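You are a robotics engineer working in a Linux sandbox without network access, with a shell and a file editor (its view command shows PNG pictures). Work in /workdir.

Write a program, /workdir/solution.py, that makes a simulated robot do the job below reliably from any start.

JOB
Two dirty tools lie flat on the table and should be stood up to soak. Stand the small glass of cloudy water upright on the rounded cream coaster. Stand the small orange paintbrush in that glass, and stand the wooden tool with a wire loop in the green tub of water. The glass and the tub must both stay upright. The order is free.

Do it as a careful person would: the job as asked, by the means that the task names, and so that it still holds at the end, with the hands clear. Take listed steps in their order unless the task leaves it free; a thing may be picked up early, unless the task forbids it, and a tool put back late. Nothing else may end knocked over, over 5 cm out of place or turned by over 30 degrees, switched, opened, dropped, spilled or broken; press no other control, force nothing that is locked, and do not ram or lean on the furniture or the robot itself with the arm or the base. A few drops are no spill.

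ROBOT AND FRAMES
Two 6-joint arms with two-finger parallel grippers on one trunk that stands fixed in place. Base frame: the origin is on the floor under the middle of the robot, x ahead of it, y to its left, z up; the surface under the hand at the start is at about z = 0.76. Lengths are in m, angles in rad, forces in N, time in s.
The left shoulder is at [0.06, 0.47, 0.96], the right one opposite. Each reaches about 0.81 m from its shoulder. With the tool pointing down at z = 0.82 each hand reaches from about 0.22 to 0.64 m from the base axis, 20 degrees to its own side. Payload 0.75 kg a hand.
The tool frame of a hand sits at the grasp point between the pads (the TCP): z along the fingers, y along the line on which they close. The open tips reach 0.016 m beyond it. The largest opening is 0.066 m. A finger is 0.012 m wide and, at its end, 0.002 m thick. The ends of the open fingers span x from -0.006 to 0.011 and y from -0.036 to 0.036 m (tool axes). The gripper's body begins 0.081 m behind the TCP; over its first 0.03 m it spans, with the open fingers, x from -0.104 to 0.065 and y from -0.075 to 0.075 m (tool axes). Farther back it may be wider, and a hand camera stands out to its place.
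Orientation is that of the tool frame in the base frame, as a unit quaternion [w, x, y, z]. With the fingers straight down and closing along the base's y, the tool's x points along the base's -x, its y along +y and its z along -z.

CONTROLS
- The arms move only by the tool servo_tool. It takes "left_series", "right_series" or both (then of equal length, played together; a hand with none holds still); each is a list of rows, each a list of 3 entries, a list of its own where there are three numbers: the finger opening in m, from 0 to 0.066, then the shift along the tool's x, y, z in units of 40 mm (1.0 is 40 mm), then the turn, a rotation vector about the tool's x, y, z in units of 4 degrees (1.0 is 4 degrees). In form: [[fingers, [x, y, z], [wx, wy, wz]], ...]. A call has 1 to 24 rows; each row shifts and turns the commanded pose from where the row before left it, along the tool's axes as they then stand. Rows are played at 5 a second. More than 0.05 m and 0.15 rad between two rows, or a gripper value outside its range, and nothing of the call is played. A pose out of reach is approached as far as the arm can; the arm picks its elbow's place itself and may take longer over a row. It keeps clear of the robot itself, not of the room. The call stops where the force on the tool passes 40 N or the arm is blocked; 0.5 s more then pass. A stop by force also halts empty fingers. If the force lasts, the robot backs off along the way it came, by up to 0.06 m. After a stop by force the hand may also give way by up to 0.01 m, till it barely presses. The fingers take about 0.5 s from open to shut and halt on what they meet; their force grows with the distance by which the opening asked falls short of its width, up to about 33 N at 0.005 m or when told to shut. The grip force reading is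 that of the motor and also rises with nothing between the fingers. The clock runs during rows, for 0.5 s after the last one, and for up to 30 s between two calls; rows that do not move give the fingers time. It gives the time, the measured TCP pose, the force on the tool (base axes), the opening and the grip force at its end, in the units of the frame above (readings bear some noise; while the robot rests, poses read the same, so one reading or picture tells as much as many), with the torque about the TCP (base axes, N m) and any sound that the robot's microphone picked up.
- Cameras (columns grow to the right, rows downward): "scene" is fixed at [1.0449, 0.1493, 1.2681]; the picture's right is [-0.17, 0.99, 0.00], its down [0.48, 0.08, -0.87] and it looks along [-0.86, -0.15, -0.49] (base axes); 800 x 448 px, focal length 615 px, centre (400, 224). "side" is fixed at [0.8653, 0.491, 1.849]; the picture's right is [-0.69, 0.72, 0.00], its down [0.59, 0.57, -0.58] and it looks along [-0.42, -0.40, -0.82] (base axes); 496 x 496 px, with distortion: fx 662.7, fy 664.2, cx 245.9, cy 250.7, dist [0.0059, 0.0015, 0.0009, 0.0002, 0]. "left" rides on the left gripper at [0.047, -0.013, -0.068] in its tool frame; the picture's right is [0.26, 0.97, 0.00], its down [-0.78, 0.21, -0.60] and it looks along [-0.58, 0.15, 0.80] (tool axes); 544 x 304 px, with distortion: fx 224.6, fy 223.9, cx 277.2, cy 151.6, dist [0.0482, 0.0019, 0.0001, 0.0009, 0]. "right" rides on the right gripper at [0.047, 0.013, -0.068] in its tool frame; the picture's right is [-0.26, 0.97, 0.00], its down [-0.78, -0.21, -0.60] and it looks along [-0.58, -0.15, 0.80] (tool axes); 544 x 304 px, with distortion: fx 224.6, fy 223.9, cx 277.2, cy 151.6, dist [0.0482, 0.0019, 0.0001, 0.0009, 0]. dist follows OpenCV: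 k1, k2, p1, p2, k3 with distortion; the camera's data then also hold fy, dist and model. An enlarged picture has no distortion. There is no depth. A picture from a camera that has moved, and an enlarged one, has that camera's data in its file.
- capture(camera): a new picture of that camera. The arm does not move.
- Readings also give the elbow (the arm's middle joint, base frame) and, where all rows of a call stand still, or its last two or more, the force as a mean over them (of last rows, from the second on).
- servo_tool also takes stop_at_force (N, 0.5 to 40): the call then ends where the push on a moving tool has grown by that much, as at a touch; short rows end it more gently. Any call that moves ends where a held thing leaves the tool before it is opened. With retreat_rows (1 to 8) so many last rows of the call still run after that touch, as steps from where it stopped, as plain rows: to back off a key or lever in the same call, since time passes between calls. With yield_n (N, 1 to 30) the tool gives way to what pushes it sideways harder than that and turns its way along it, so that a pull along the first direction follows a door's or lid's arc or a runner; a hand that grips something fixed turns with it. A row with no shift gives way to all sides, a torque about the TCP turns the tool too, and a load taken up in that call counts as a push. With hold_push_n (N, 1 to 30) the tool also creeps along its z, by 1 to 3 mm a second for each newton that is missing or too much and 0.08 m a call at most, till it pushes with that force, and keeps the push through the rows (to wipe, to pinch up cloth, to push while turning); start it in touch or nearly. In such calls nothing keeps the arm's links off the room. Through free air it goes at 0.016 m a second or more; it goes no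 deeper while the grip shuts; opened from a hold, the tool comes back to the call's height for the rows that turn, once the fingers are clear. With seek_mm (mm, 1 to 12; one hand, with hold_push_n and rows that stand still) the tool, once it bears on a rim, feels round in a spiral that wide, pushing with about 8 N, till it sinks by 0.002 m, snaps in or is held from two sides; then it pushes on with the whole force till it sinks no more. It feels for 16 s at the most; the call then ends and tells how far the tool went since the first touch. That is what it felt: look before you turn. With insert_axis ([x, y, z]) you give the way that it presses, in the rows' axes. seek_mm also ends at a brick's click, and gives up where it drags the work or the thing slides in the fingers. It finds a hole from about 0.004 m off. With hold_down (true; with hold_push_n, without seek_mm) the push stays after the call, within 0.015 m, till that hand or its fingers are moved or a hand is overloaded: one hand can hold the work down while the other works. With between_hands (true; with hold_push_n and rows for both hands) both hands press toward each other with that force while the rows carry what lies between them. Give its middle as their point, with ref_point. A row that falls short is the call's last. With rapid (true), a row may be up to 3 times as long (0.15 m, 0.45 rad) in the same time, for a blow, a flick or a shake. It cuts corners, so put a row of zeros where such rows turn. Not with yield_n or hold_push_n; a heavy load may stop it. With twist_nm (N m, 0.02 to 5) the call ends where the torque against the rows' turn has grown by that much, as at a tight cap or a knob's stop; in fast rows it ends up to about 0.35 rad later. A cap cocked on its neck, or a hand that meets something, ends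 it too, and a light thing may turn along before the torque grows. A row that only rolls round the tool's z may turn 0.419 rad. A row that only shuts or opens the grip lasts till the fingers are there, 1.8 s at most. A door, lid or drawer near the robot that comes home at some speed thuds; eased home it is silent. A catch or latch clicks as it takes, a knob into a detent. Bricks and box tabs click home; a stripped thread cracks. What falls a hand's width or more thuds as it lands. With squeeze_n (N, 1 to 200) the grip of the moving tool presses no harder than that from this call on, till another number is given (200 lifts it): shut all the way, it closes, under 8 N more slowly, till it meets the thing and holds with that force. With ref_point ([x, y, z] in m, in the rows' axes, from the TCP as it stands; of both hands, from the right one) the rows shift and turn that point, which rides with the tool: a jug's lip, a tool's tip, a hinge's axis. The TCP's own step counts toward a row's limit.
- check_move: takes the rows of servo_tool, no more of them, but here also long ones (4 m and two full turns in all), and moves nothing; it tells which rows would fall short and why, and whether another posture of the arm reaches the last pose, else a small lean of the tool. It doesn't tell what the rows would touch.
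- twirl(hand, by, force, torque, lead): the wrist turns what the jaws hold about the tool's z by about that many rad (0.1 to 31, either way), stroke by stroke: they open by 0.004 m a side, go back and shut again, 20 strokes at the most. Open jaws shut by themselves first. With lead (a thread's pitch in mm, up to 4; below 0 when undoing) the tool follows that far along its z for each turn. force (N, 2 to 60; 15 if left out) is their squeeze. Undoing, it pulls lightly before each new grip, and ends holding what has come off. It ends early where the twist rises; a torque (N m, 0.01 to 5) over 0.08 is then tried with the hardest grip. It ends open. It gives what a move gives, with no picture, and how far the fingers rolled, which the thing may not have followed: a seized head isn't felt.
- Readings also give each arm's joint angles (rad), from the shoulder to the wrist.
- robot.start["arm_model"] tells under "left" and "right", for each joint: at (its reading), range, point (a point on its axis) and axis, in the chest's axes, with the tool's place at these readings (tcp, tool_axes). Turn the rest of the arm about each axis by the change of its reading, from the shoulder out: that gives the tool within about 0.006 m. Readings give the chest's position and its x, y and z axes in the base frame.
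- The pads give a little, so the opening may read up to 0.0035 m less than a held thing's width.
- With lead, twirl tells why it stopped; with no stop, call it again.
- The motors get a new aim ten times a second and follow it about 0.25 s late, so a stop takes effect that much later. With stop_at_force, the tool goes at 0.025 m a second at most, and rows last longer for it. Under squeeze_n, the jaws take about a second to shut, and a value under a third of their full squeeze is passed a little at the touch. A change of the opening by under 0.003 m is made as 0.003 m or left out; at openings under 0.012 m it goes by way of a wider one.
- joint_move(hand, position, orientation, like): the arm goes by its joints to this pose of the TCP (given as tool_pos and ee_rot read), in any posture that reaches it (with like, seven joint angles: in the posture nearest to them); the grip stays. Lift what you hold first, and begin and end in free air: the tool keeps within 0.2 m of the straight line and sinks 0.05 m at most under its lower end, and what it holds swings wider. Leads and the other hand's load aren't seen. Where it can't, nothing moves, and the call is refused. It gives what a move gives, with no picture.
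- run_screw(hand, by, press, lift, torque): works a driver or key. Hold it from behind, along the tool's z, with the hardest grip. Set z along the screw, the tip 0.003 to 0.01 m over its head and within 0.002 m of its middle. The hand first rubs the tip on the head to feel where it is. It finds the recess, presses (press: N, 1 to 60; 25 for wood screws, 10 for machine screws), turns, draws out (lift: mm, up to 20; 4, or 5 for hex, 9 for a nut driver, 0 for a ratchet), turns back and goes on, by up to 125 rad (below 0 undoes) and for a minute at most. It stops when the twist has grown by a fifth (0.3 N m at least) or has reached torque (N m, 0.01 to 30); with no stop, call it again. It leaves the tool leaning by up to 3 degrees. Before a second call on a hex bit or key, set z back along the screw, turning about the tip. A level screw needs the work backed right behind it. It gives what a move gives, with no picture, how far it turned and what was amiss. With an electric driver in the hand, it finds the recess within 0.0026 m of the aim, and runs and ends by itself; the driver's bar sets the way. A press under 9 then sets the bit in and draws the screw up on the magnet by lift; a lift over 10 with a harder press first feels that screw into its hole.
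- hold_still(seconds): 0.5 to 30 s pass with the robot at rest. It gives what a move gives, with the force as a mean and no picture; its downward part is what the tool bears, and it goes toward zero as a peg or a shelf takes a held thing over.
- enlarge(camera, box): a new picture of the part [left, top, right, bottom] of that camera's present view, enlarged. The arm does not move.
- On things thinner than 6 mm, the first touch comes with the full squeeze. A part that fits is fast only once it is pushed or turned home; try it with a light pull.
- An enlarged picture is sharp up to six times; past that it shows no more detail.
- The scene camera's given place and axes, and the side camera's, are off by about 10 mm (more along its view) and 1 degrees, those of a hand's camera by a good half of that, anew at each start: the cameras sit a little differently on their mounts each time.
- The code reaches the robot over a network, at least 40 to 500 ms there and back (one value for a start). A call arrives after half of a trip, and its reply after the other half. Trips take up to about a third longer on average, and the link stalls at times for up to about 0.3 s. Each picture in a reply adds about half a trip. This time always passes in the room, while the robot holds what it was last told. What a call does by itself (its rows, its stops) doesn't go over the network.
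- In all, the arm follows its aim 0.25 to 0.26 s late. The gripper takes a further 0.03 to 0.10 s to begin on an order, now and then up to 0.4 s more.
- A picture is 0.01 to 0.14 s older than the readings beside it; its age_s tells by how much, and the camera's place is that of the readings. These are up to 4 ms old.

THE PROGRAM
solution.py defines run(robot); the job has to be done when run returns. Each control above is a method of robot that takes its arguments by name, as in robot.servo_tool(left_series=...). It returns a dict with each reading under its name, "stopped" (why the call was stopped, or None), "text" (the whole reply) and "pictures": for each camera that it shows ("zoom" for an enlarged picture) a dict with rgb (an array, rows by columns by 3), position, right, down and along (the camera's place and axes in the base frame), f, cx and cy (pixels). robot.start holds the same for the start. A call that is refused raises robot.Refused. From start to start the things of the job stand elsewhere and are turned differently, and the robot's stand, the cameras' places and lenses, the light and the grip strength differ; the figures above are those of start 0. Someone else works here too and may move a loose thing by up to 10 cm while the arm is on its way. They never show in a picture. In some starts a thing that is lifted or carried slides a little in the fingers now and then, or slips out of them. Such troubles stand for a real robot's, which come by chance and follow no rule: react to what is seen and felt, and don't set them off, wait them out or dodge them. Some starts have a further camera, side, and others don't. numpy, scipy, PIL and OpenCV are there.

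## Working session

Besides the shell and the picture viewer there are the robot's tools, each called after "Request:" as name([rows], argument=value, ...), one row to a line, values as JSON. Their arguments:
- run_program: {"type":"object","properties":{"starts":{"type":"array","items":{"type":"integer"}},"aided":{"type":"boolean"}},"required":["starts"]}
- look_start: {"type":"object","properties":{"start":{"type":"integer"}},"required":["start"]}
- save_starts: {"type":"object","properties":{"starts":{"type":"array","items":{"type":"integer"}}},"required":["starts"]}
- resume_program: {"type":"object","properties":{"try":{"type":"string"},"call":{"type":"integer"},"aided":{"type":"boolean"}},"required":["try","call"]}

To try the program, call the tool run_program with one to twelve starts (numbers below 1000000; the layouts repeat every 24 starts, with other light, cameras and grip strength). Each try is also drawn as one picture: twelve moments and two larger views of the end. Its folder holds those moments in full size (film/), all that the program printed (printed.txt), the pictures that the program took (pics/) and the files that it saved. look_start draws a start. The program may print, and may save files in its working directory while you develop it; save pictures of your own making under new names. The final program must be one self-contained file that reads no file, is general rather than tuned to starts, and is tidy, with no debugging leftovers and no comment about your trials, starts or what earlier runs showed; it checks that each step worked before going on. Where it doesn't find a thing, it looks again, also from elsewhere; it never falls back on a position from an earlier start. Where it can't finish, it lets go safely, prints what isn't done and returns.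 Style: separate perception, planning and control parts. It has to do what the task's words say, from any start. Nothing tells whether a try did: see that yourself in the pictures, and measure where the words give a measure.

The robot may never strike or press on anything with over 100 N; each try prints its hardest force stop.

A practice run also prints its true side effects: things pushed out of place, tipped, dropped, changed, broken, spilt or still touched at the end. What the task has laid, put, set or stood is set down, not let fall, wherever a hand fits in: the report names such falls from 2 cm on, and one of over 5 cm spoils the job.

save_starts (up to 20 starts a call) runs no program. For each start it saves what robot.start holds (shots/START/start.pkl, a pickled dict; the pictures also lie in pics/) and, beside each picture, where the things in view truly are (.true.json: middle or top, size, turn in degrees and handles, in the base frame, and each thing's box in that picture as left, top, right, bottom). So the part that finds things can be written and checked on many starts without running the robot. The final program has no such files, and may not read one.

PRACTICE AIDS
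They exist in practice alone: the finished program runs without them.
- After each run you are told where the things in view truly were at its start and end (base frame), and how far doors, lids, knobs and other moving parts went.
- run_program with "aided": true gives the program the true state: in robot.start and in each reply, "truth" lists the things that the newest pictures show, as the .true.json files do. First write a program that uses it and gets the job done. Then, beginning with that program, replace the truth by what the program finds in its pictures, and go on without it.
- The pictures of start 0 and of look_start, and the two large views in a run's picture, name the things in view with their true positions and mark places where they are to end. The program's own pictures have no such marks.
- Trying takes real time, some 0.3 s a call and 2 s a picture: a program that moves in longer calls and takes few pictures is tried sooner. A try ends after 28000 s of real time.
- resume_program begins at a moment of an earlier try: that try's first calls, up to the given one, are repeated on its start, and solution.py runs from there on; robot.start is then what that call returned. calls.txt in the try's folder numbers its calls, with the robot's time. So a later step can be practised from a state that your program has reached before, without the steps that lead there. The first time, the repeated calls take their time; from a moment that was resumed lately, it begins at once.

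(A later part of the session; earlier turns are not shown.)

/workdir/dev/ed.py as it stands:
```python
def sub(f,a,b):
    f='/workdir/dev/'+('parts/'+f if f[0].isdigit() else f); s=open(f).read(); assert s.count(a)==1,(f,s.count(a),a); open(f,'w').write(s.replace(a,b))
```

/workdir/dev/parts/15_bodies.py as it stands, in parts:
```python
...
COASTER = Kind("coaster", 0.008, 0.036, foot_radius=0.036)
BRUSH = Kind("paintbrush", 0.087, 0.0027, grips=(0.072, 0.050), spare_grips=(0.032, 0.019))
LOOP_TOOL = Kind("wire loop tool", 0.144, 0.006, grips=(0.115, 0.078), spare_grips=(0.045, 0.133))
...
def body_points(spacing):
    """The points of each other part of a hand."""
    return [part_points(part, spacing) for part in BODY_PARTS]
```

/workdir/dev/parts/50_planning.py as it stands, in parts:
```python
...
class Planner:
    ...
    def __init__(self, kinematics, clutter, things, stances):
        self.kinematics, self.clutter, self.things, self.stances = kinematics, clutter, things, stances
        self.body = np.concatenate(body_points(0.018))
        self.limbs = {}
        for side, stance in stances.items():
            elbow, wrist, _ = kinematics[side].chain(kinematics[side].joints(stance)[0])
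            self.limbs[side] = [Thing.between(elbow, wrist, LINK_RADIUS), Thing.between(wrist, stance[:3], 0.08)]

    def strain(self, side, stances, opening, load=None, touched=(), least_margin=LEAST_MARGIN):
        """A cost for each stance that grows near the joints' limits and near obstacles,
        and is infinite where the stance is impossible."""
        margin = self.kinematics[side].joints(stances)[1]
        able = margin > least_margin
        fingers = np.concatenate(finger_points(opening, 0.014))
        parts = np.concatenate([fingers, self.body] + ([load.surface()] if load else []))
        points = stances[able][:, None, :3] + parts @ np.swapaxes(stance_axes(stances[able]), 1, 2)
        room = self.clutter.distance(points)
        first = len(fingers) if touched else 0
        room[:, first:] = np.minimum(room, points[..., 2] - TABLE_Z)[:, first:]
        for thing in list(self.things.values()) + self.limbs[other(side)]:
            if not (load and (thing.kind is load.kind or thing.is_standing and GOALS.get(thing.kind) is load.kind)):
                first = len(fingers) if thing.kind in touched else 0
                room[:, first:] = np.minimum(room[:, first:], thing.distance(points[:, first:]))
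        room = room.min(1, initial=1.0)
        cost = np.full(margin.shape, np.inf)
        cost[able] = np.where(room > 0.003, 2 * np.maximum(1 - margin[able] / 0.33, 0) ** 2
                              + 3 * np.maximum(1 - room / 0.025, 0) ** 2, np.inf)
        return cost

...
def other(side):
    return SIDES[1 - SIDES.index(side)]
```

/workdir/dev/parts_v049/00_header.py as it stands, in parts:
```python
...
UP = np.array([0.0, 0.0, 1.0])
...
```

```bash
cd /workdir/dev; cat v4.py; cat recorder.py; cat check.py; ls /workdir/runs | tail -20
```

```text
import lib,sys,time,copy
from lib import *
H=HOMES; rng=np.random.default_rng(int(sys.argv[1])); t0=time.time(); SC=[scene_of(l) for l in range(24)]
def holds(kind,grips):
    for h,d in holds_of(replace(kind,grips=grips,spare_grips=())): yield Thing(kind,h.base,h.axis),d
def best(P,kind,grips):
    return min(P.pick(s,h).cost+d for h,d in holds(kind,grips) for s in SIDES)
res=[]; base_open=lib.opening_for; kind=BRUSH; G=BRUSH.grips+BRUSH.spare_grips
while time.time()-t0<240:
    lay=rng.integers(24); K,c,th=SC[lay]; th=dict(th); c=copy.copy(c)
    th[GLASS]=Thing(GLASS,th[COASTER].at(0.008),UP); a=rng.uniform(0,6.3); ax=heading(np.array(a)); n=np.cross(UP,ax)
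    off=rng.uniform(0.0252,0.035); al=rng.uniform(-0.05,0.05); m=th[COASTER].base+n*off*rng.choice([-1,1])+ax*al; chord=np.sqrt(0.036**2-off**2)
    if abs(al)<chord: m[2]=0.768+0.0025
    else:
        run=abs(al)+0.0435-chord; s=np.sign(al); slope=0.008/run; ax=unit(ax-s*slope*UP); m[2]=TABLE_Z+0.0025+0.0435*slope
        if abs(al)-0.0435>chord: continue
    t=Thing(kind,m-ax*kind.length/2,ax); th[kind]=t
    if th[LOOP_TOOL].distance(t.surface()).min()<0.02 or c.distance(t.surface()).min()<0 or c.to_edge_at(m[None])[0]<0.005: continue
    c.level_under(t); lib.opening_for=base_open
    P=Planner(K,c,th,dict(H)); A=best(P,kind,G); B=min(A,best(P,kind,(0.081,)))
    th2=dict(th); th2[COASTER]=Thing(COASTER,th[COASTER].base-0.005*UP,UP); P=Planner(K,c,th2,dict(H))
    C=best(P,kind,G); D=min(C,best(P,kind,(0.081,))); E=F=D
    if np.isinf(D):
        E=best(P,kind,(0.007,)); lib.opening_for=lambda k:2*k.radius+0.012; F=best(P,kind,G+(0.081,))
    res.append((abs(al)<chord,*np.isfinite([A,B,C,D,E,F])))
res=np.array(res,float)
for b in (0,1): print('level' if b else 'leaning',(res[:,0]==b).sum(),res[res[:,0]==b,1:].mean(0).round(2))
import pickle as _pickle, time as _time, traceback as _tb
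NAMES={'small glass':GLASS,'round clay coaster':COASTER,'small paintbrush':BRUSH,'wire loop tool':LOOP_TOOL,'clay reclaim tub':TUB}
class REC:
    truth={}; looks=[]; events=[]; n=0; t=0; job=None; trace=[]; fits=[]; on=False
NOTES=[]
def note(*a): NOTES.append('[%d %.0fs] '%(REC.n,REC.t)+' '.join(np.array2string(x,precision=1,suppress_small=True,max_line_width=200) if isinstance(x,np.ndarray) else ('%.2f'%x if isinstance(x,(float,np.floating)) else str(x)) for x in a))
def dump(name,x): _pickle.dump(x,open(name,'wb'))
class Recorder:
    def __init__(s,robot):
        s.robot=robot; s.start=robot.start; s.Refused=robot.Refused; s.see(robot.start)
        if 'left' not in s.start['pictures'] or 'right' not in s.start['pictures'] or 'scene' not in s.start['pictures']:
            pics={}
            for c in ('scene','right','left','side'):
                with suppress(Exception): pics[c]=robot.capture(camera=c)['pictures'][c]
            s.start['pictures']=pics
    def see(s,r):
        for t in r.get('truth',[]):
            old=REC.truth.get(t['name'])
            held=REC.job and (REC.job.hold and NAMES.get(t['name']) is REC.job.hold.kind)
            if old and 'centre' in t and t['name'] not in('used paper towel','lid') and not held and np.linalg.norm(np.subtract(old['centre'],t['centre']))>0.004: note('MOVED',t['name'],(np.subtract(t['centre'],old['centre']))*1e3,'since',old['n'])
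            REC.truth[t['name']]=dict(t,n=REC.n)
            if t['name'] in NAMES: REC.trace.append((REC.n,REC.t,t))
    def __getattr__(s,name):
        def f(**k):
            r=getattr(s.robot,name)(**k); REC.n+=1; REC.t=r.get('time',REC.t); s.see(r)
            if r.get('stopped'): note('STOPPED',r['stopped'])
            if name!='enlarge':
                REC.events.append((REC.n,name,k,{a:b for a,b in r.items() if a not in('pictures','truth')}))
                for a in r:
                    if 'sound' in a or 'heard' in a or 'short' in a: note(a,r[a])
            return r
        return f
_vinit=View.__init__
def _vi(self,camera,tiles,depth,joints,openings):
    _vinit(self,camera,tiles,depth,joints,openings)
    self.raw=dict(depth=depth,camera=camera,told=self.told,joints=joints,openings=openings,pics=[(cv2.imencode('.jpg',t['rgb'][...,2::-1],[1,97,cv2.IMWRITE_JPEG_SAMPLING_FACTOR,cv2.IMWRITE_JPEG_SAMPLING_FACTOR_444])[1],lens_matrix(t['f'],t['cx'],t['cy'])) for t in tiles])
View.__init__=_vi
def pack(views):
    for v in views: v.raw['pose']=v.pose
    return [v.raw for v in views]
def tup(t): return None if t is None else (t.kind.name,t.base.copy(),t.axis.copy())
def true_thing(kind):
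    t=[REC.truth.get(n) for n,k in NAMES.items() if k is kind][0]
    if t is None: return None
    c=np.array(t['centre'])
    if kind in TOOLS:
        el=np.radians(np.arange(0,90,0.25)); ext=np.ptp(t['foot_top_z']); w=t['size'][2]; tilt=np.radians(t['tilt'] if t['tilt']<=90 else 180-t['tilt'])
        roll=np.arccos(np.clip(np.cos(tilt)/np.cos(el),0,1)); model=kind.length*np.sin(el)+(w*np.cos(roll)+t['size'][1]*np.sin(roll))*np.cos(el)
        up=np.sin(el[np.argmin(abs(model-ext)+1e3*(el>tilt+0.01))]); up=0 if up<0.03 else up
        ax=-heading(np.radians(t['yaw']))*np.sqrt(1-up*up)+up*UP
        if not up and c[2]<TABLE_Z+kind.radius+0.002: c[2]=TABLE_Z+kind.radius
        return Thing(kind,c-ax*kind.length/2,ax)
    return Thing(kind,np.r_[c[:2],t['foot_top_z'][0]],UP)
def record(what,views,**k): REC.looks.append(dict(what=what,n=REC.n,views=pack(views),truth=dict(REC.truth),**k))
def ang(a,b): return np.degrees(np.arccos(np.clip(a.axis@b.axis,-1,1)))
_cert=Finder.certainty
def _c(self,thing):
    c=_cert(self,thing); REC.fits.append((c,thing)); return c
Finder.certainty=_c
_find,_fih=find,find_in_hand
def versus(f):
    t=true_thing(f.kind)
    return ['err',(f.middle-t.middle)*1e3,ang(f,t)] if t else []
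def find(kind,views,things,anywhere=False):
    REC.fits=[]; f=_find(kind,views,things,anywhere); last=things.get(kind)
    cert=[c for c,x in REC.fits if x is f][0] if f else max([c for c,x in REC.fits],default=0.)
    record('find',views,kind=kind.name,anywhere=anywhere,things=[tup(x) for x in things.values()],found=tup(f),cert=cert)
    note('L%d'%(len(REC.looks)-1),'wide' if anywhere else 'near',kind.name[:5],'nv',len(views),'cert',cert,*((['shift',(f.middle-last.middle)*1e3] if last else ['at',f.middle*1e3])+versus(f) if f else ['NONE']))
    return f
def find_in_hand(hold,pose,views,anywhere=False):
    REC.fits=[]; h=_fih(hold,pose,views,anywhere); record('hand',views,hold=tup(hold),tool=pose,found=tup(h),cert=REC.fits[-1][0],anywhere=anywhere)
    note('L%d'%(len(REC.looks)-1),'handW' if anywhere else 'hand',hold.kind.name[:5],'nv',len(views),'cert',REC.fits[-1][0],*(['shift',(h.middle-hold.middle)*1e3,ang(h,hold)]+versus(h.carried(pose)) if h else ['NONE']))
    return h
def spy(cls,name,before=None,after=None):
    old=getattr(cls,name)
    def f(self,*a,**k):
        if before: before(self,*a,**k)
        r=old(self,*a,**k)
        if after: after(self,r,*a,**k)
        return r
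    setattr(cls,name,f)
def st(s): return '(%.3f %.3f %.3f %.0f %.0f)'%(*s[:3],*np.degrees(s[3:]))
spy(Calibration,'fit',after=lambda s,r,v:note('fit',{c:r.count(c) for c in r}))
spy(Job,'move',before=lambda s,v,rel:note('MOVE',v.hold.kind.name[:5],v.side,'relayed' if rel else '','cost',v.cost,st(v.stances[1]),'grip %.3f'%(-v.hold.base@v.hold.axis)))
spy(Job,'lower',before=lambda s,side,at,t:note('lower',st(at),'lean',np.degrees(np.arccos((stance_axes(at)@s.hold.axis)[2]))),after=lambda s,r,side,at,t:note('lowered',r,'off',(s.arms[side].stance-at)[:3]*1e3,'fz',s.arms[side].support))
spy(Job,'let_go',before=lambda s,side:note('LET_GO',_tb.format_exc().strip().split('\n')[-1]))
spy(Arm,'grip',after=lambda s,r,o,steps:o==0 and note('gripped w',s.width*1e3,'fz',s.support))
spy(Arm,'touch_down',after=lambda s,r,at:note('touched',(s.stance-at)[:3]*1e3,'fz',s.support))
def run(robot):
    job=None
    try:
        job=REC.job=Job(Recorder(robot)); job.run()
    except Exception: print(_tb.format_exc()[-900:])
    finally:
        note('end',[(n[6:11],t['tilt']) for n,t in REC.truth.items() if n in NAMES]); open('notes.txt','w').write('\n'.join(NOTES)+'\n')
        dump('data.pkl',dict(looks=REC.looks,start=dict(robot.start),values=job.rig.calibration.values,events=REC.events,trace=REC.trace))
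import symtable,builtins,ast,re
src=open('/workdir/solution.py').read(); top=symtable.symtable(src,'s','exec')
defined={s.get_name() for s in top.get_symbols() if s.is_assigned() or s.is_imported() or s.is_namespace()}|set(dir(builtins)); used=set()
def walk(t):
    for s in t.get_symbols():
        if s.is_global() and s.is_referenced():
            used.add(s.get_name())
            if s.get_name() not in defined: print('UNDEFINED',s.get_name(),'in',t.get_name())
    for c in t.get_children(): walk(c)
walk(top)
tree=ast.parse(src); attrs=set()
for n in ast.walk(tree):
    if isinstance(n,ast.FunctionDef): attrs.add(n.name)
    if isinstance(n,ast.Attribute) and isinstance(n.ctx,ast.Store): attrs.add(n.attr)
    if isinstance(n,ast.ClassDef):
        for m in n.body:
            for k in ast.walk(m):
                if isinstance(k,ast.Name) and isinstance(k.ctx,ast.Store) and not isinstance(m,ast.FunctionDef): attrs.add(k.id)
for n in ast.walk(tree):
    if isinstance(n,ast.Attribute) and isinstance(n.value,ast.Name) and n.value.id in('self','arm','view','visit','kind','thing','hold') and n.attr not in attrs: print('NO ATTRIBUTE',n.value.id,n.attr,n.lineno)
un=[x for x in defined-set(dir(builtins))-used-{'run'}]
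if un: print('unused:',un)
exec(compile(src,'s','exec'),{})
049_start283
049_start284
049_start285
049_start286
049_start287
049_start288
049_start289
049_start290
049_start291
049_start292
049_start293
051_start282
052_start158
052_start161
052_start22
052_start246
052_start262
052_start285
052_start287
052_start5
```

```bash
cd /workdir/dev; cat parts/35_clutter.py parts/38_scene.py; sed -n 48,60p parts/50_planning.py; cat /workdir/runs/052_start246/notes.txt | cut -c1-170 | tail -45; grep -n joint_move /workdir/runs/052_start246/calls.txt | cut -c1-120
```

```text
# =============================================================================
# Perception: the scene as a whole
# =============================================================================

class Clutter:
    """What else stands on the table. All space counts as taken that no view has
    looked through onto the table's speckle."""

    CELL, TALLEST = 0.008, 0.15
    LEVELS = np.arange(0, 2 * TALLEST, CELL)
    SLAB_FRONT, SLAB_TOP = 0.17, 0.83

    def __init__(self, views, things):
        fine = Sheet.level(AREA_LOW, AREA_HIGH, TABLE_Z, 0.001)
        self.sheet = Sheet.level(AREA_LOW, AREA_HIGH, TABLE_Z, self.CELL)
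        cells, levels = self.sheet.grid(), self.LEVELS
        patterns = [view.speckle(fine)[0] for view in views]
        total = sum(patterns)
        free = np.zeros((len(levels),) + cells.shape[:2], bool)
        for view, pattern in zip(views, patterns):
            bare = self._bare(pattern, total - pattern)
            eye = view.pose[:3, 3]
            for layer, level in zip(free, levels[levels < self.TALLEST]):
                beyond = eye + (cells - eye) * (eye[2] - TABLE_Z) / (eye[2] - TABLE_Z - level)
                layer |= cv2.remap(bare, fine.pixels(beyond).astype(np.float32), None, cv2.INTER_NEAREST) > 0
        top = np.zeros(cells.shape[:2], np.uint8)
        outline = cv2.boxPoints(cv2.minAreaRect(np.argwhere(ndimage.binary_opening(free[0], iterations=2))[:, ::-1]))
        cv2.fillConvexPoly(top, np.round(outline).astype(np.int32), 1)
        covered = (top > 0) & ~free[0]
        for thing in things:
            covered &= thing.distance(cells) > 0.02
        covered = ndimage.binary_opening(covered, np.ones((3, 3)))
        taken = np.logical_and.accumulate(~free, 0) & covered & (levels < self.TALLEST)[:, None, None]
        self.field = (ndimage.distance_transform_edt(~taken) - 0.5) * self.CELL
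        self.to_edge, self.room = (ndimage.distance_transform_edt(np.pad(area, 1))[1:-1, 1:-1] * self.CELL
                                   for area in (top > 0, (top > 0) & ~covered))

    @staticmethod
    def _bare(pattern, others):
        power = blur(pattern * pattern, 4)
        agreement = blur(pattern * others, 4) / np.sqrt(power * blur(others * others, 4) + 1e-9)
        alike = agreement > 0.6
        typical = np.percentile(power[alike], 60) if alike.any() else 0
        return ndimage.binary_erosion(alike & (power > 0.15 * typical), np.ones((11, 11))).astype(np.uint8)

    def level_under(self, tool):
        """Clutter that a tool has fallen onto ends under that tool, there and nearby."""
        points = self.sheet.grid() + np.multiply.outer(self.LEVELS, UP)[:, None, None]
        top = tool.surface()[:, 2].min() - 2 * self.CELL
        self.field = np.maximum(self.field, np.minimum(0.06 - tool.distance(points), points[..., 2] - top))

    def distance(self, points):
        """From points to the clutter or to the slab that the arms stand on."""
        cols, rows = np.moveaxis(self.sheet.pixels(points), -1, 0)
        height = (points[..., 2] - TABLE_Z) / self.CELL
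        clutter = ndimage.map_coordinates(self.field, [height, rows, cols], order=1, mode="nearest")
        return np.minimum(clutter, box_distance(points[..., 0] - self.SLAB_FRONT, points[..., 2] - self.SLAB_TOP))

    def room_at(self, points):
        """How far points lie inside the bare part of the table top."""
        return self._read(self.room, points)

    def to_edge_at(self, points):
        """How far points lie inside the table's edge."""
        return self._read(self.to_edge, points)

    def _read(self, chart, points):
        return ndimage.map_coordinates(chart, np.moveaxis(self.sheet.pixels(points), -1, 0)[::-1], order=1)
class Scene:
    """The things as last seen, which of them have been missed since, and the clutter round them."""

    def __init__(self, views):
        self.tints = tints_of(views)
        self.things, self.lost = {}, set()
        self.update(KINDS, views, anywhere=True)
        self.clutter = Clutter(views, self.things.values())

    def _read(self, views):
        """The views of cameras whose colours are known, with their materials worked out."""
        views = [view for view in views if view.camera in self.tints]
        for view in views:
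            view.materials = view.materials or materials_in(view, self.tints[view.camera])
        return views

    def update(self, kinds, views, anywhere=False):
        """Finds things in the views, near their last places or anywhere."""
        for kind in sorted(kinds, key=KINDS.index):
            thing = find(kind, self._read(views), self.things, anywhere) if views else None
            if thing:
                self.things[kind] = thing
                self.lost.discard(kind)
            else:
                self.lost.add(kind)

    def measure_hold(self, hold, pose, views, anywhere=False):
        """How a thing now sits in the hand at `pose`, or None."""
        hold = find_in_hand(hold, pose, self._read(views), anywhere)
        if hold:
            self.things[hold.kind] = hold.carried(pose)
        return hold

    def is_over_goal(self, kind):
        """Whether a thing, as last seen, stands on or in its goal."""
        thing, goal = self.things[kind], self.things[GOALS[kind]]
        off_middle = np.linalg.norm((thing.at(kind.length / 4) - goal.base)[:2])
        return thing.is_standing and off_middle < (0.012 if kind is GLASS else goal.kind.radius)

    def is_known(self, kind):
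        """Whether a thing and its goal were both found when last looked for."""
        return not self.lost & {kind, GOALS[kind]}

    def left_to_do(self):
        return [kind for kind in GOALS if not (self.is_known(kind) and self.is_over_goal(kind))]
def placings_of(thing):
    """The placings that describe a thing as it stands or lies."""
    if thing.kind is GLASS:
        turns = lattice(AZIMUTHS, [0.0])
    else:
        azimuth, lean = np.arctan2(thing.axis[1], thing.axis[0]), np.arccos(thing.axis[2])
        turns = np.array([(azimuth, lean), (azimuth + np.pi, -lean)])
    return np.c_[np.tile(thing.base, (len(turns), 1)), turns]


def placings_for_pick(thing, hold):
    """The placings in which a thing may be taken, and their drawbacks. To gain reach,
    a lying tool may be pinched askew; it swings into line as the jaws shut."""
[172 210s] MOVED small paintbrush [44. 12.  0.] since 171
[176 210s] L17 near paint nv 4 cert 1.80 shift [63.3 18.7  0. ] err [-6.1 -0.2  0. ] 0.57
[176 210s] LET_GO <run_path>.Setback: the paintbrush cannot be taken as planned where it now is
[186 224s] L18 near tub nv 4 cert 1.81 shift [ 0.2 -0.7  0. ] err [-3.2 -1.1  0. ] 0.00
[190 224s] L19 near coast nv 4 cert 1.25 shift [-0.  -0.5  0. ] err [-1.3 -1.1  0. ] 0.00
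[194 224s] L20 near glass nv 4 cert 1.55 shift [-0.  0.  0.] err [-3.2 -1.5  0. ] 0.00
[198 224s] L21 near wire  nv 4 cert 2.07 shift [ 0.3 -0.1  0. ] err [-2.  -1.5  0. ] 0.63
[202 224s] L22 near paint nv 4 cert 1.99 shift [ 2.4 -0.1  0. ] err [-3.6 -0.3  0. ] 1.52
[202 224s] MOVE paint right  cost 1.03 (0.455 -0.149 0.777 174 -8) grip 0.074
[209 242s] L23 near paint nv 4 cert 2.07 shift [-0.   0.8  0. ] err [-3.7  0.5  0. ] 0.33
[215 247s] L24 near paint nv 4 cert 2.01 shift [ 0.7 -0.9  0. ] err [-2.9 -0.4  0. ] 1.59
[225 257s] touched [ 1.   0.7 -2. ] fz 3.70
[226 260s] gripped w 3.90 fz 3.20
[231 263s] L25 hand paint nv 4 cert 2.70 shift [-0.1 -0.3 -1.9] 0.26 err [-2.9 -0.9  0.9] 0.63
[233 271s] STOPPED stopped in row 9 (right hand): the held thing left the tool; the commanded pose is now the measured one
[233 271s] heard thud
[233 271s] LET_GO <run_path>.Setback: the right arm stopped: stopped in row 9 (right hand): the held thing left the tool; the commanded pose is now the measured one
[243 284s] L26 near tub nv 4 cert 1.81 shift [-0.2  0.   0. ] err [-3.3 -1.1  0. ] 0.00
[247 284s] L27 near coast nv 4 cert 0.82 shift [-0.3 -0.1  0. ] err [-1.6 -1.1  0. ] 0.00
[251 284s] L28 near glass nv 4 cert 1.61 shift [ 0.2 -0.2  0. ] err [-3.  -1.8  0. ] 0.00
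[255 284s] L29 near wire  nv 4 cert 2.01 shift [-0.   0.1  0. ] err [-2.1 -1.4  0. ] 0.70
[259 284s] L30 near paint nv 4 cert 0.00 NONE
[277 284s] L31 wide paint nv 4 cert 0.55 NONE
[324 350s] L32 wide paint nv 11 cert 1.38 shift [   9.6   45.7 -107.7] err [-2.7 -1.2  1. ] 1.30
[324 350s] MOVE wire  left  cost 1.14 (0.300 -0.053 0.777 89 -8) grip 0.114
[331 373s] L33 near wire  nv 4 cert 2.08 shift [-0.4  0.2  0. ] err [-2.5 -1.2  0. ] 0.87
[337 378s] L34 near wire  nv 4 cert 1.99 shift [ 0.1 -0.   0. ] err [-2.4 -1.2  0. ] 0.99
[343 385s] touched [-0.6  0.2 -2. ] fz 8.60
[344 393s] gripped w 9.20 fz 3.30
[350 397s] L35 hand wire  nv 4 cert 3.75 shift [-0.3  0.4 -0.9] 1.74 err [-2.7 -1.2 -1.3] 1.56
[358 404s] L36 hand wire  nv 4 cert 3.67 shift [ 0.3 -0.2  4.8] 7.47 err [-3.  -0.6 -0.1] 1.75
[363 404s] L37 handW wire  nv 4 cert 3.79 shift [-0.3 -0.2  0.1] 0.46 err [-3.9 -0.5 -0.4] 2.20
[363 404s] L38 near tub nv 4 cert 1.76 shift [-0.3  0.6  0. ] err [-3.7 -0.6  0. ] 0.00
[367 413s] lower (0.527 0.090 0.869 105 -60) lean 32.00
[372 417s] L39 hand wire  nv 4 cert 3.62 shift [ 3.5  0.7 -1.2] 2.69 err [-2.3 -1.1  4.9] 1.10
[372 417s] L40 near tub nv 4 cert 1.72 shift [-0.1 -0.5  0. ] err [-3.8 -1.   0. ] 0.00
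[372 417s] lowered True off [-1.1 -0.8 -0.9] fz 5.50
[373 421s] MOVED wire loop tool [ -3.  15. -12.] since 372
[384 440s] L41 near tub nv 4 cert 1.74 shift [ 0.3 -0.1  0. ] err [-3.4 -1.1  0. ] 0.00
[388 440s] L42 near coast nv 4 cert 0.82 shift [-0.  0.  0.] err [-1.6 -1.1  0. ] 0.00
[392 440s] L43 near glass nv 4 cert 1.65 shift [-0.2 -0.   0. ] err [-3.2 -1.8  0. ] 0.00
[396 440s] L44 near wire  nv 4 cert 1.60 shift [ -2.9  13.3 -14.4] err [-2.3 -2.8  2.5] 0.74
[400 440s] L45 near wire  nv 4 cert 1.63 shift [ 0.2  0.4 -0.3] err [-2.1 -2.4  2.2] 0.87
[404 440s] L46 near paint nv 4 cert 1.24 shift [-0.2  0.5  0.5] err [-2.9 -0.7  1.5] 0.95
[404 440s] end [('glass', 0), ('clay ', 0), ('paint', 180), ('oop t', 42), ('eclai', 0)]
2:2 5.5 s joint_move
5:5 11.8 s joint_move
148:148 189.9 s joint_move
181:181 223.4 s joint_move
238:238 283.1 s joint_move
323:323 348.9 s joint_move
379:379 439.3 s joint_move
```

```bash
cd /workdir/dev; export OMP_NUM_THREADS=1 OPENBLAS_NUM_THREADS=1; cp -r parts parts_v052; python3 - <<'P'
from ed import sub
sub('15_bodies.py','spare_grips=(0.032, 0.019))','spare_grips=(0.081, 0.032, 0.019))')
sub('50_planning.py','''        self.body = np.concatenate(body_points(0.018))
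''','''        self.body = np.concatenate(body_points(0.018))
        # The fingertips may graze the coaster, to take a tool off it.
        self.obstacles = [replace(thing, base=thing.base - 0.005 * UP) if thing.kind is COASTER else thing
                          for thing in things.values()]
''')
sub('50_planning.py','for thing in list(self.things.values()) + self.limbs[other(side)]:','for thing in self.obstacles + self.limbs[other(side)]:')
P
./build.sh recorder.py; cat v1.py; sed -n 236,244p /workdir/runs/052_start246/calls.txt | cut -c1-100
```

```text
unused: ['_time']
import lib,sys,time
from lib import *
H=HOMES; rng=np.random.default_rng(0)
def mc(c,r,hold):
    out=[]
    for s in r:
        t=hold.carried(stance_pose(s)); h=t.middle[2]-TABLE_Z
        e=t.middle+h*(np.outer(rng.exponential(1.1,300),t.axis*t.axis[2])+0.28*rng.normal(size=(300,3)))
        out.append(np.mean(c.to_edge_at(e)<0.002))
    return np.sum(out)*0.012/0.25
tot=[]
for lay in range(24):
    K,c,things=scene_of(lay); todo=[GLASS,LOOP_TOOL,BRUSH]; out=[]; risk=0; cost=0; n=0; t0=time.time()
    for leg in range(8):
        if not todo: break
        kind=todo[0]; v,rel=Planner(K,c,things,dict(H)).transfer(kind,[])
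        if not v: out.append('NONE'); break
        P=Planner(K,c,things,{**H,v.side:v.stances[2]}); w=P.set_down(v.side,v.hold) if rel else P.delivery(v.side,v.hold)
        r=P.route(v.side,w.stances[0],2*kind.radius,v.hold)
        if r is None: out.append('NOROUTE'); break
        k=mc(c,r,v.hold); risk+=k; n+=1; things[kind]=t=v.hold.carried(stance_pose(w.stances[1]))
        out.append('%s%s%s%.1f r%.2f L%d%s'%(kind.name[0]+'%d'%(-1e3*v.hold.base@v.hold.axis),v.side[0],'~' if rel else '',v.cost,k,len(r),'' if rel or kind is GLASS else ' >%d'%np.degrees(np.arctan2(t.axis[1],t.axis[0]))))
        if not rel: todo.remove(kind)
    print(lay,'|'.join(out),'%ds'%(time.time()-t0),flush=True); tot.append((risk,n))
print('mean risk, carries',np.mean(tot,0))
236 280.8 s servo_tool
237 282.3 s servo_tool
238 283.1 s joint_move
239 284.0 s servo_tool
240 284.1 s enlarge
241 284.3 s enlarge
242 284.6 s enlarge
243 284.8 s enlarge
244 285.2 s enlarge
```

Request:
resume_program(try="052_start246", call=239, aided=true)

```text
start 246: the program ran to its end; ended at 843 s after 497 calls; force stops 0; side effects: none; picture: runs/053_start246/film.png
truly, at the start (base frame, m): small glass middle [0.452, -0.099, 0.785], turned -57.0 degrees; round clay coaster middle [0.386, 0.111, 0.764], turned -177.0 degrees; small paintbrush middle [0.423, -0.17, 0.762], turned -10.0 degrees; wire loop tool middle [0.303, -0.01, 0.766], turned 90.0 degrees; clay reclaim tub middle [0.518, 0.137, 0.793], turned -39.0 degrees; clear plastic film middle [0.338, 0.251, 0.773], its own corners [[0.254, 0.321, 0.76], [0.241, 0.201, 0.76], [0.422, 0.181, 0.76], [0.436, 0.298, 0.76]], 99% lying open; clear parts tray middle [0.336, 0.245, 0.769], turned -90.0 degrees; instruction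 leaflet middle [0.327, 0.239, 0.76], its own corners [[0.238, 0.297, 0.76], [0.258, 0.159, 0.76], [0.416, 0.182, 0.76], [0.396, 0.32, 0.76]], 100% lying open; lid middle [0.622, 0.259, 0.88], turned -96.0 degrees
truly, at the end (base frame, m): small glass middle [0.391, 0.112, 0.793], turned -87.0 degrees; round clay coaster middle [0.386, 0.111, 0.764], turned -177.0 degrees; small paintbrush middle [0.369, 0.103, 0.77], turned -59.0 degrees; wire loop tool middle [0.523, 0.119, 0.813], turned 105.0 degrees; clay reclaim tub middle [0.518, 0.137, 0.793], turned -39.0 degrees; wheel head middle [0.358, 0.596, 0.841], turned -90.0 degrees; wheel speed dial middle [0.362, 0.531, 0.799], turned to 0.0 degrees (shut 0.0, open 180.0); used paper towel middle [0.294, 0.447, 0.765], its own corners [[0.246, 0.478, 0.763], [0.291, 0.39, 0.765], [0.342, 0.416, 0.763], [0.297, 0.504, 0.764]], 100% lying open; used paper towel middle [0.284, 0.471, 0.77], its own corners [[0.239, 0.533, 0.769], [0.302, 0.395, 0.768], [0.329, 0.409, 0.771], [0.266, 0.547, 0.771]], 90% lying open; cardboard box middle [0.376, 0.536, 0.801], turned -71.0 degrees; clear plastic film middle [0.338, 0.251, 0.773], its own corners [[0.254, 0.321, 0.76], [0.241, 0.201, 0.76], [0.422, 0.181, 0.76], [0.436, 0.298, 0.76]], 99% lying open; splash pan middle [0.358, 0.596, 0.827], turned -79.0 degrees; vase shaping guide middle [0.316, 0.517, 0.767], turned -90.0 degrees; clear parts tray middle [0.336, 0.245, 0.769], turned -90.0 degrees; bowl shaping guide middle [0.331, 0.532, 0.767], turned -90.0 degrees; instruction leaflet middle [0.327, 0.239, 0.76], its own corners [[0.238, 0.297, 0.76], [0.258, 0.159, 0.76], [0.416, 0.182, 0.76], [0.396, 0.32, 0.76]], 100% lying open
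truly, parts that move: wheel speed dial turns from 0 (shut) to 180 (open) degrees: 0 at the start, 0 to 0 on the way, 0 at the end; wheel spindle turns from 0 (shut) to 360 (open) degrees: -0 at the start, -0 to -0 on the way, -0 at the end
Not done: the glass was not seen standing on or in the coaster.
Not done: the paintbrush was not seen standing on or in the glass.
```

```bash
cd /workdir/runs/053_start246; cut -c1-170 notes.txt; ls . film; ls pics | wc -l
```

```text
[100 384s] fit {'scene': 1, 'side': 1, 'left': 7, 'right': 7}
[100 384s] L0 wide tub nv 16 cert 1.92 at [514.8 135.6 792.5] err [-3.2 -1.4  0. ] 0.00
[100 384s] L1 wide coast nv 16 cert 0.88 NONE
[100 384s] L2 wide glass nv 16 cert 0.50 NONE
[100 384s] L3 wide wire  nv 16 cert 2.10 at [301.3 -12.6 766. ] err [-1.7 -2.6  0. ] 1.26
[100 384s] L4 wide paint nv 16 cert 1.54 at [365.5 102.  771.1] err [-3.5 -1.   1.1] 0.27
[196 501s] fit {'scene': 1, 'side': 1, 'left': 7, 'right': 7}
[196 501s] L5 wide tub nv 16 cert 1.91 at [514.5 135.9 792.5] err [-3.5 -1.1  0. ] 0.00
[196 501s] L6 wide coast nv 16 cert 0.88 NONE
[196 501s] L7 wide glass nv 16 cert 0.50 NONE
[196 501s] L8 wide wire  nv 16 cert 2.17 at [301.8 -12.5 766. ] err [-1.2 -2.5  0. ] 1.64
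[196 501s] L9 wide paint nv 16 cert 1.55 at [365.9 102.4 771.1] err [-3.1 -0.6  1.1] 0.38
[294 617s] fit {'scene': 1, 'side': 1, 'left': 7, 'right': 7}
[294 617s] L10 wide tub nv 16 cert 1.92 at [515.6 136.1 792.5] err [-2.4 -0.9  0. ] 0.00
[294 617s] L11 wide coast nv 16 cert 0.91 NONE
[294 617s] L12 wide glass nv 16 cert 0.50 NONE
[294 617s] L13 wide wire  nv 16 cert 2.10 at [301.5 -10.9 766. ] err [-1.5 -0.9  0. ] 1.24
[294 617s] L14 wide paint nv 16 cert 1.53 at [366.2 101.9 771.7] err [-2.8 -1.1  1.7] 0.49
[294 617s] MOVE wire  left  cost 1.13 (0.301 -0.052 0.777 89 -8) grip 0.114
[301 656s] L15 near wire  nv 4 cert 2.08 shift [-0.6  1.5  0. ] err [-2.1  0.6  0. ] 0.67
[307 661s] L16 near wire  nv 4 cert 1.97 shift [-0.1 -0.7  0. ] err [-2.1 -0.1  0. ] 1.21
[313 668s] touched [ 1.   1.3 -1.4] fz 8.40
[314 671s] gripped w 9.20 fz 5.10
[320 674s] L17 hand wire  nv 4 cert 3.93 shift [1.9 0.6 0. ] 1.04 err [-2.2 -1.  -0.7] 1.52
[328 682s] L18 hand wire  nv 4 cert 3.58 shift [-1.6  0.8  4.2] 6.02 err [-3.7 -0.1  0.9] 1.51
[333 682s] L19 handW wire  nv 4 cert 3.54 shift [0.1 0.2 0.2] 0.45 err [-3.8 -0.4  1. ] 1.27
[333 682s] L20 near tub nv 4 cert 1.76 shift [-0.3  0.8  0. ] err [-2.6 -0.1  0. ] 0.00
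[334 688s] lower (0.529 0.092 0.869 104 -61) lean 32.00
[339 692s] L21 hand wire  nv 4 cert 3.51 shift [ 5.4 -0.9 -1.9] 1.98 err [-3.  -1.2  4.6] 0.97
[339 692s] L22 near tub nv 4 cert 1.72 shift [-0.  -0.4  0. ] err [-2.7 -0.5  0. ] 0.00
[355 692s] L23 wide coast nv 4 cert 0.67 NONE
[355 692s] L24 wide glass nv 4 cert 0.36 NONE
[355 692s] lowered True off [-0.3 -0.5 -1.3] fz 4.80
[356 702s] MOVED wire loop tool [ -4.  15. -13.] since 355
[367 721s] L25 near tub nv 4 cert 1.73 shift [ 0.2 -0.6  0. ] err [-2.5 -1.1  0. ] 0.00
[371 721s] L26 near wire  nv 4 cert 1.67 shift [ -3.7   9.2 -11.5] err [-1.7 -6.9  8.1] 2.36
[375 721s] L27 near wire  nv 4 cert 1.69 shift [-0.4  1.4 -1.2] err [-2.  -5.5  6.9] 2.20
[379 721s] L28 near paint nv 4 cert 1.24 shift [-0.1  1.4 -0.2] err [-2.9  0.3  1.5] 1.37
[397 721s] L29 wide coast nv 4 cert 0.87 NONE
[397 721s] L30 wide glass nv 4 cert 0.46 NONE
[444 786s] L31 wide coast nv 11 cert 0.92 NONE
[444 786s] L32 wide glass nv 11 cert 0.32 NONE
[493 843s] L33 wide coast nv 18 cert 0.89 NONE
[493 843s] L34 wide glass nv 18 cert 0.30 NONE
[493 843s] end [('glass', 0), ('clay ', 0), ('paint', 180), ('oop t', 42), ('eclai', 0)]
.:
calls.txt
data.pkl
film
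film.png
notes.txt
pics
printed.txt
solution.py

film:
00_0s.png
01_25s.png
02_50s.png
03_89s.png
04_147s.png
05_188s.png
06_242s.png
07_302s.png
08_378s.png
09_553s.png
10_688s.png
11_843s.png
642
```

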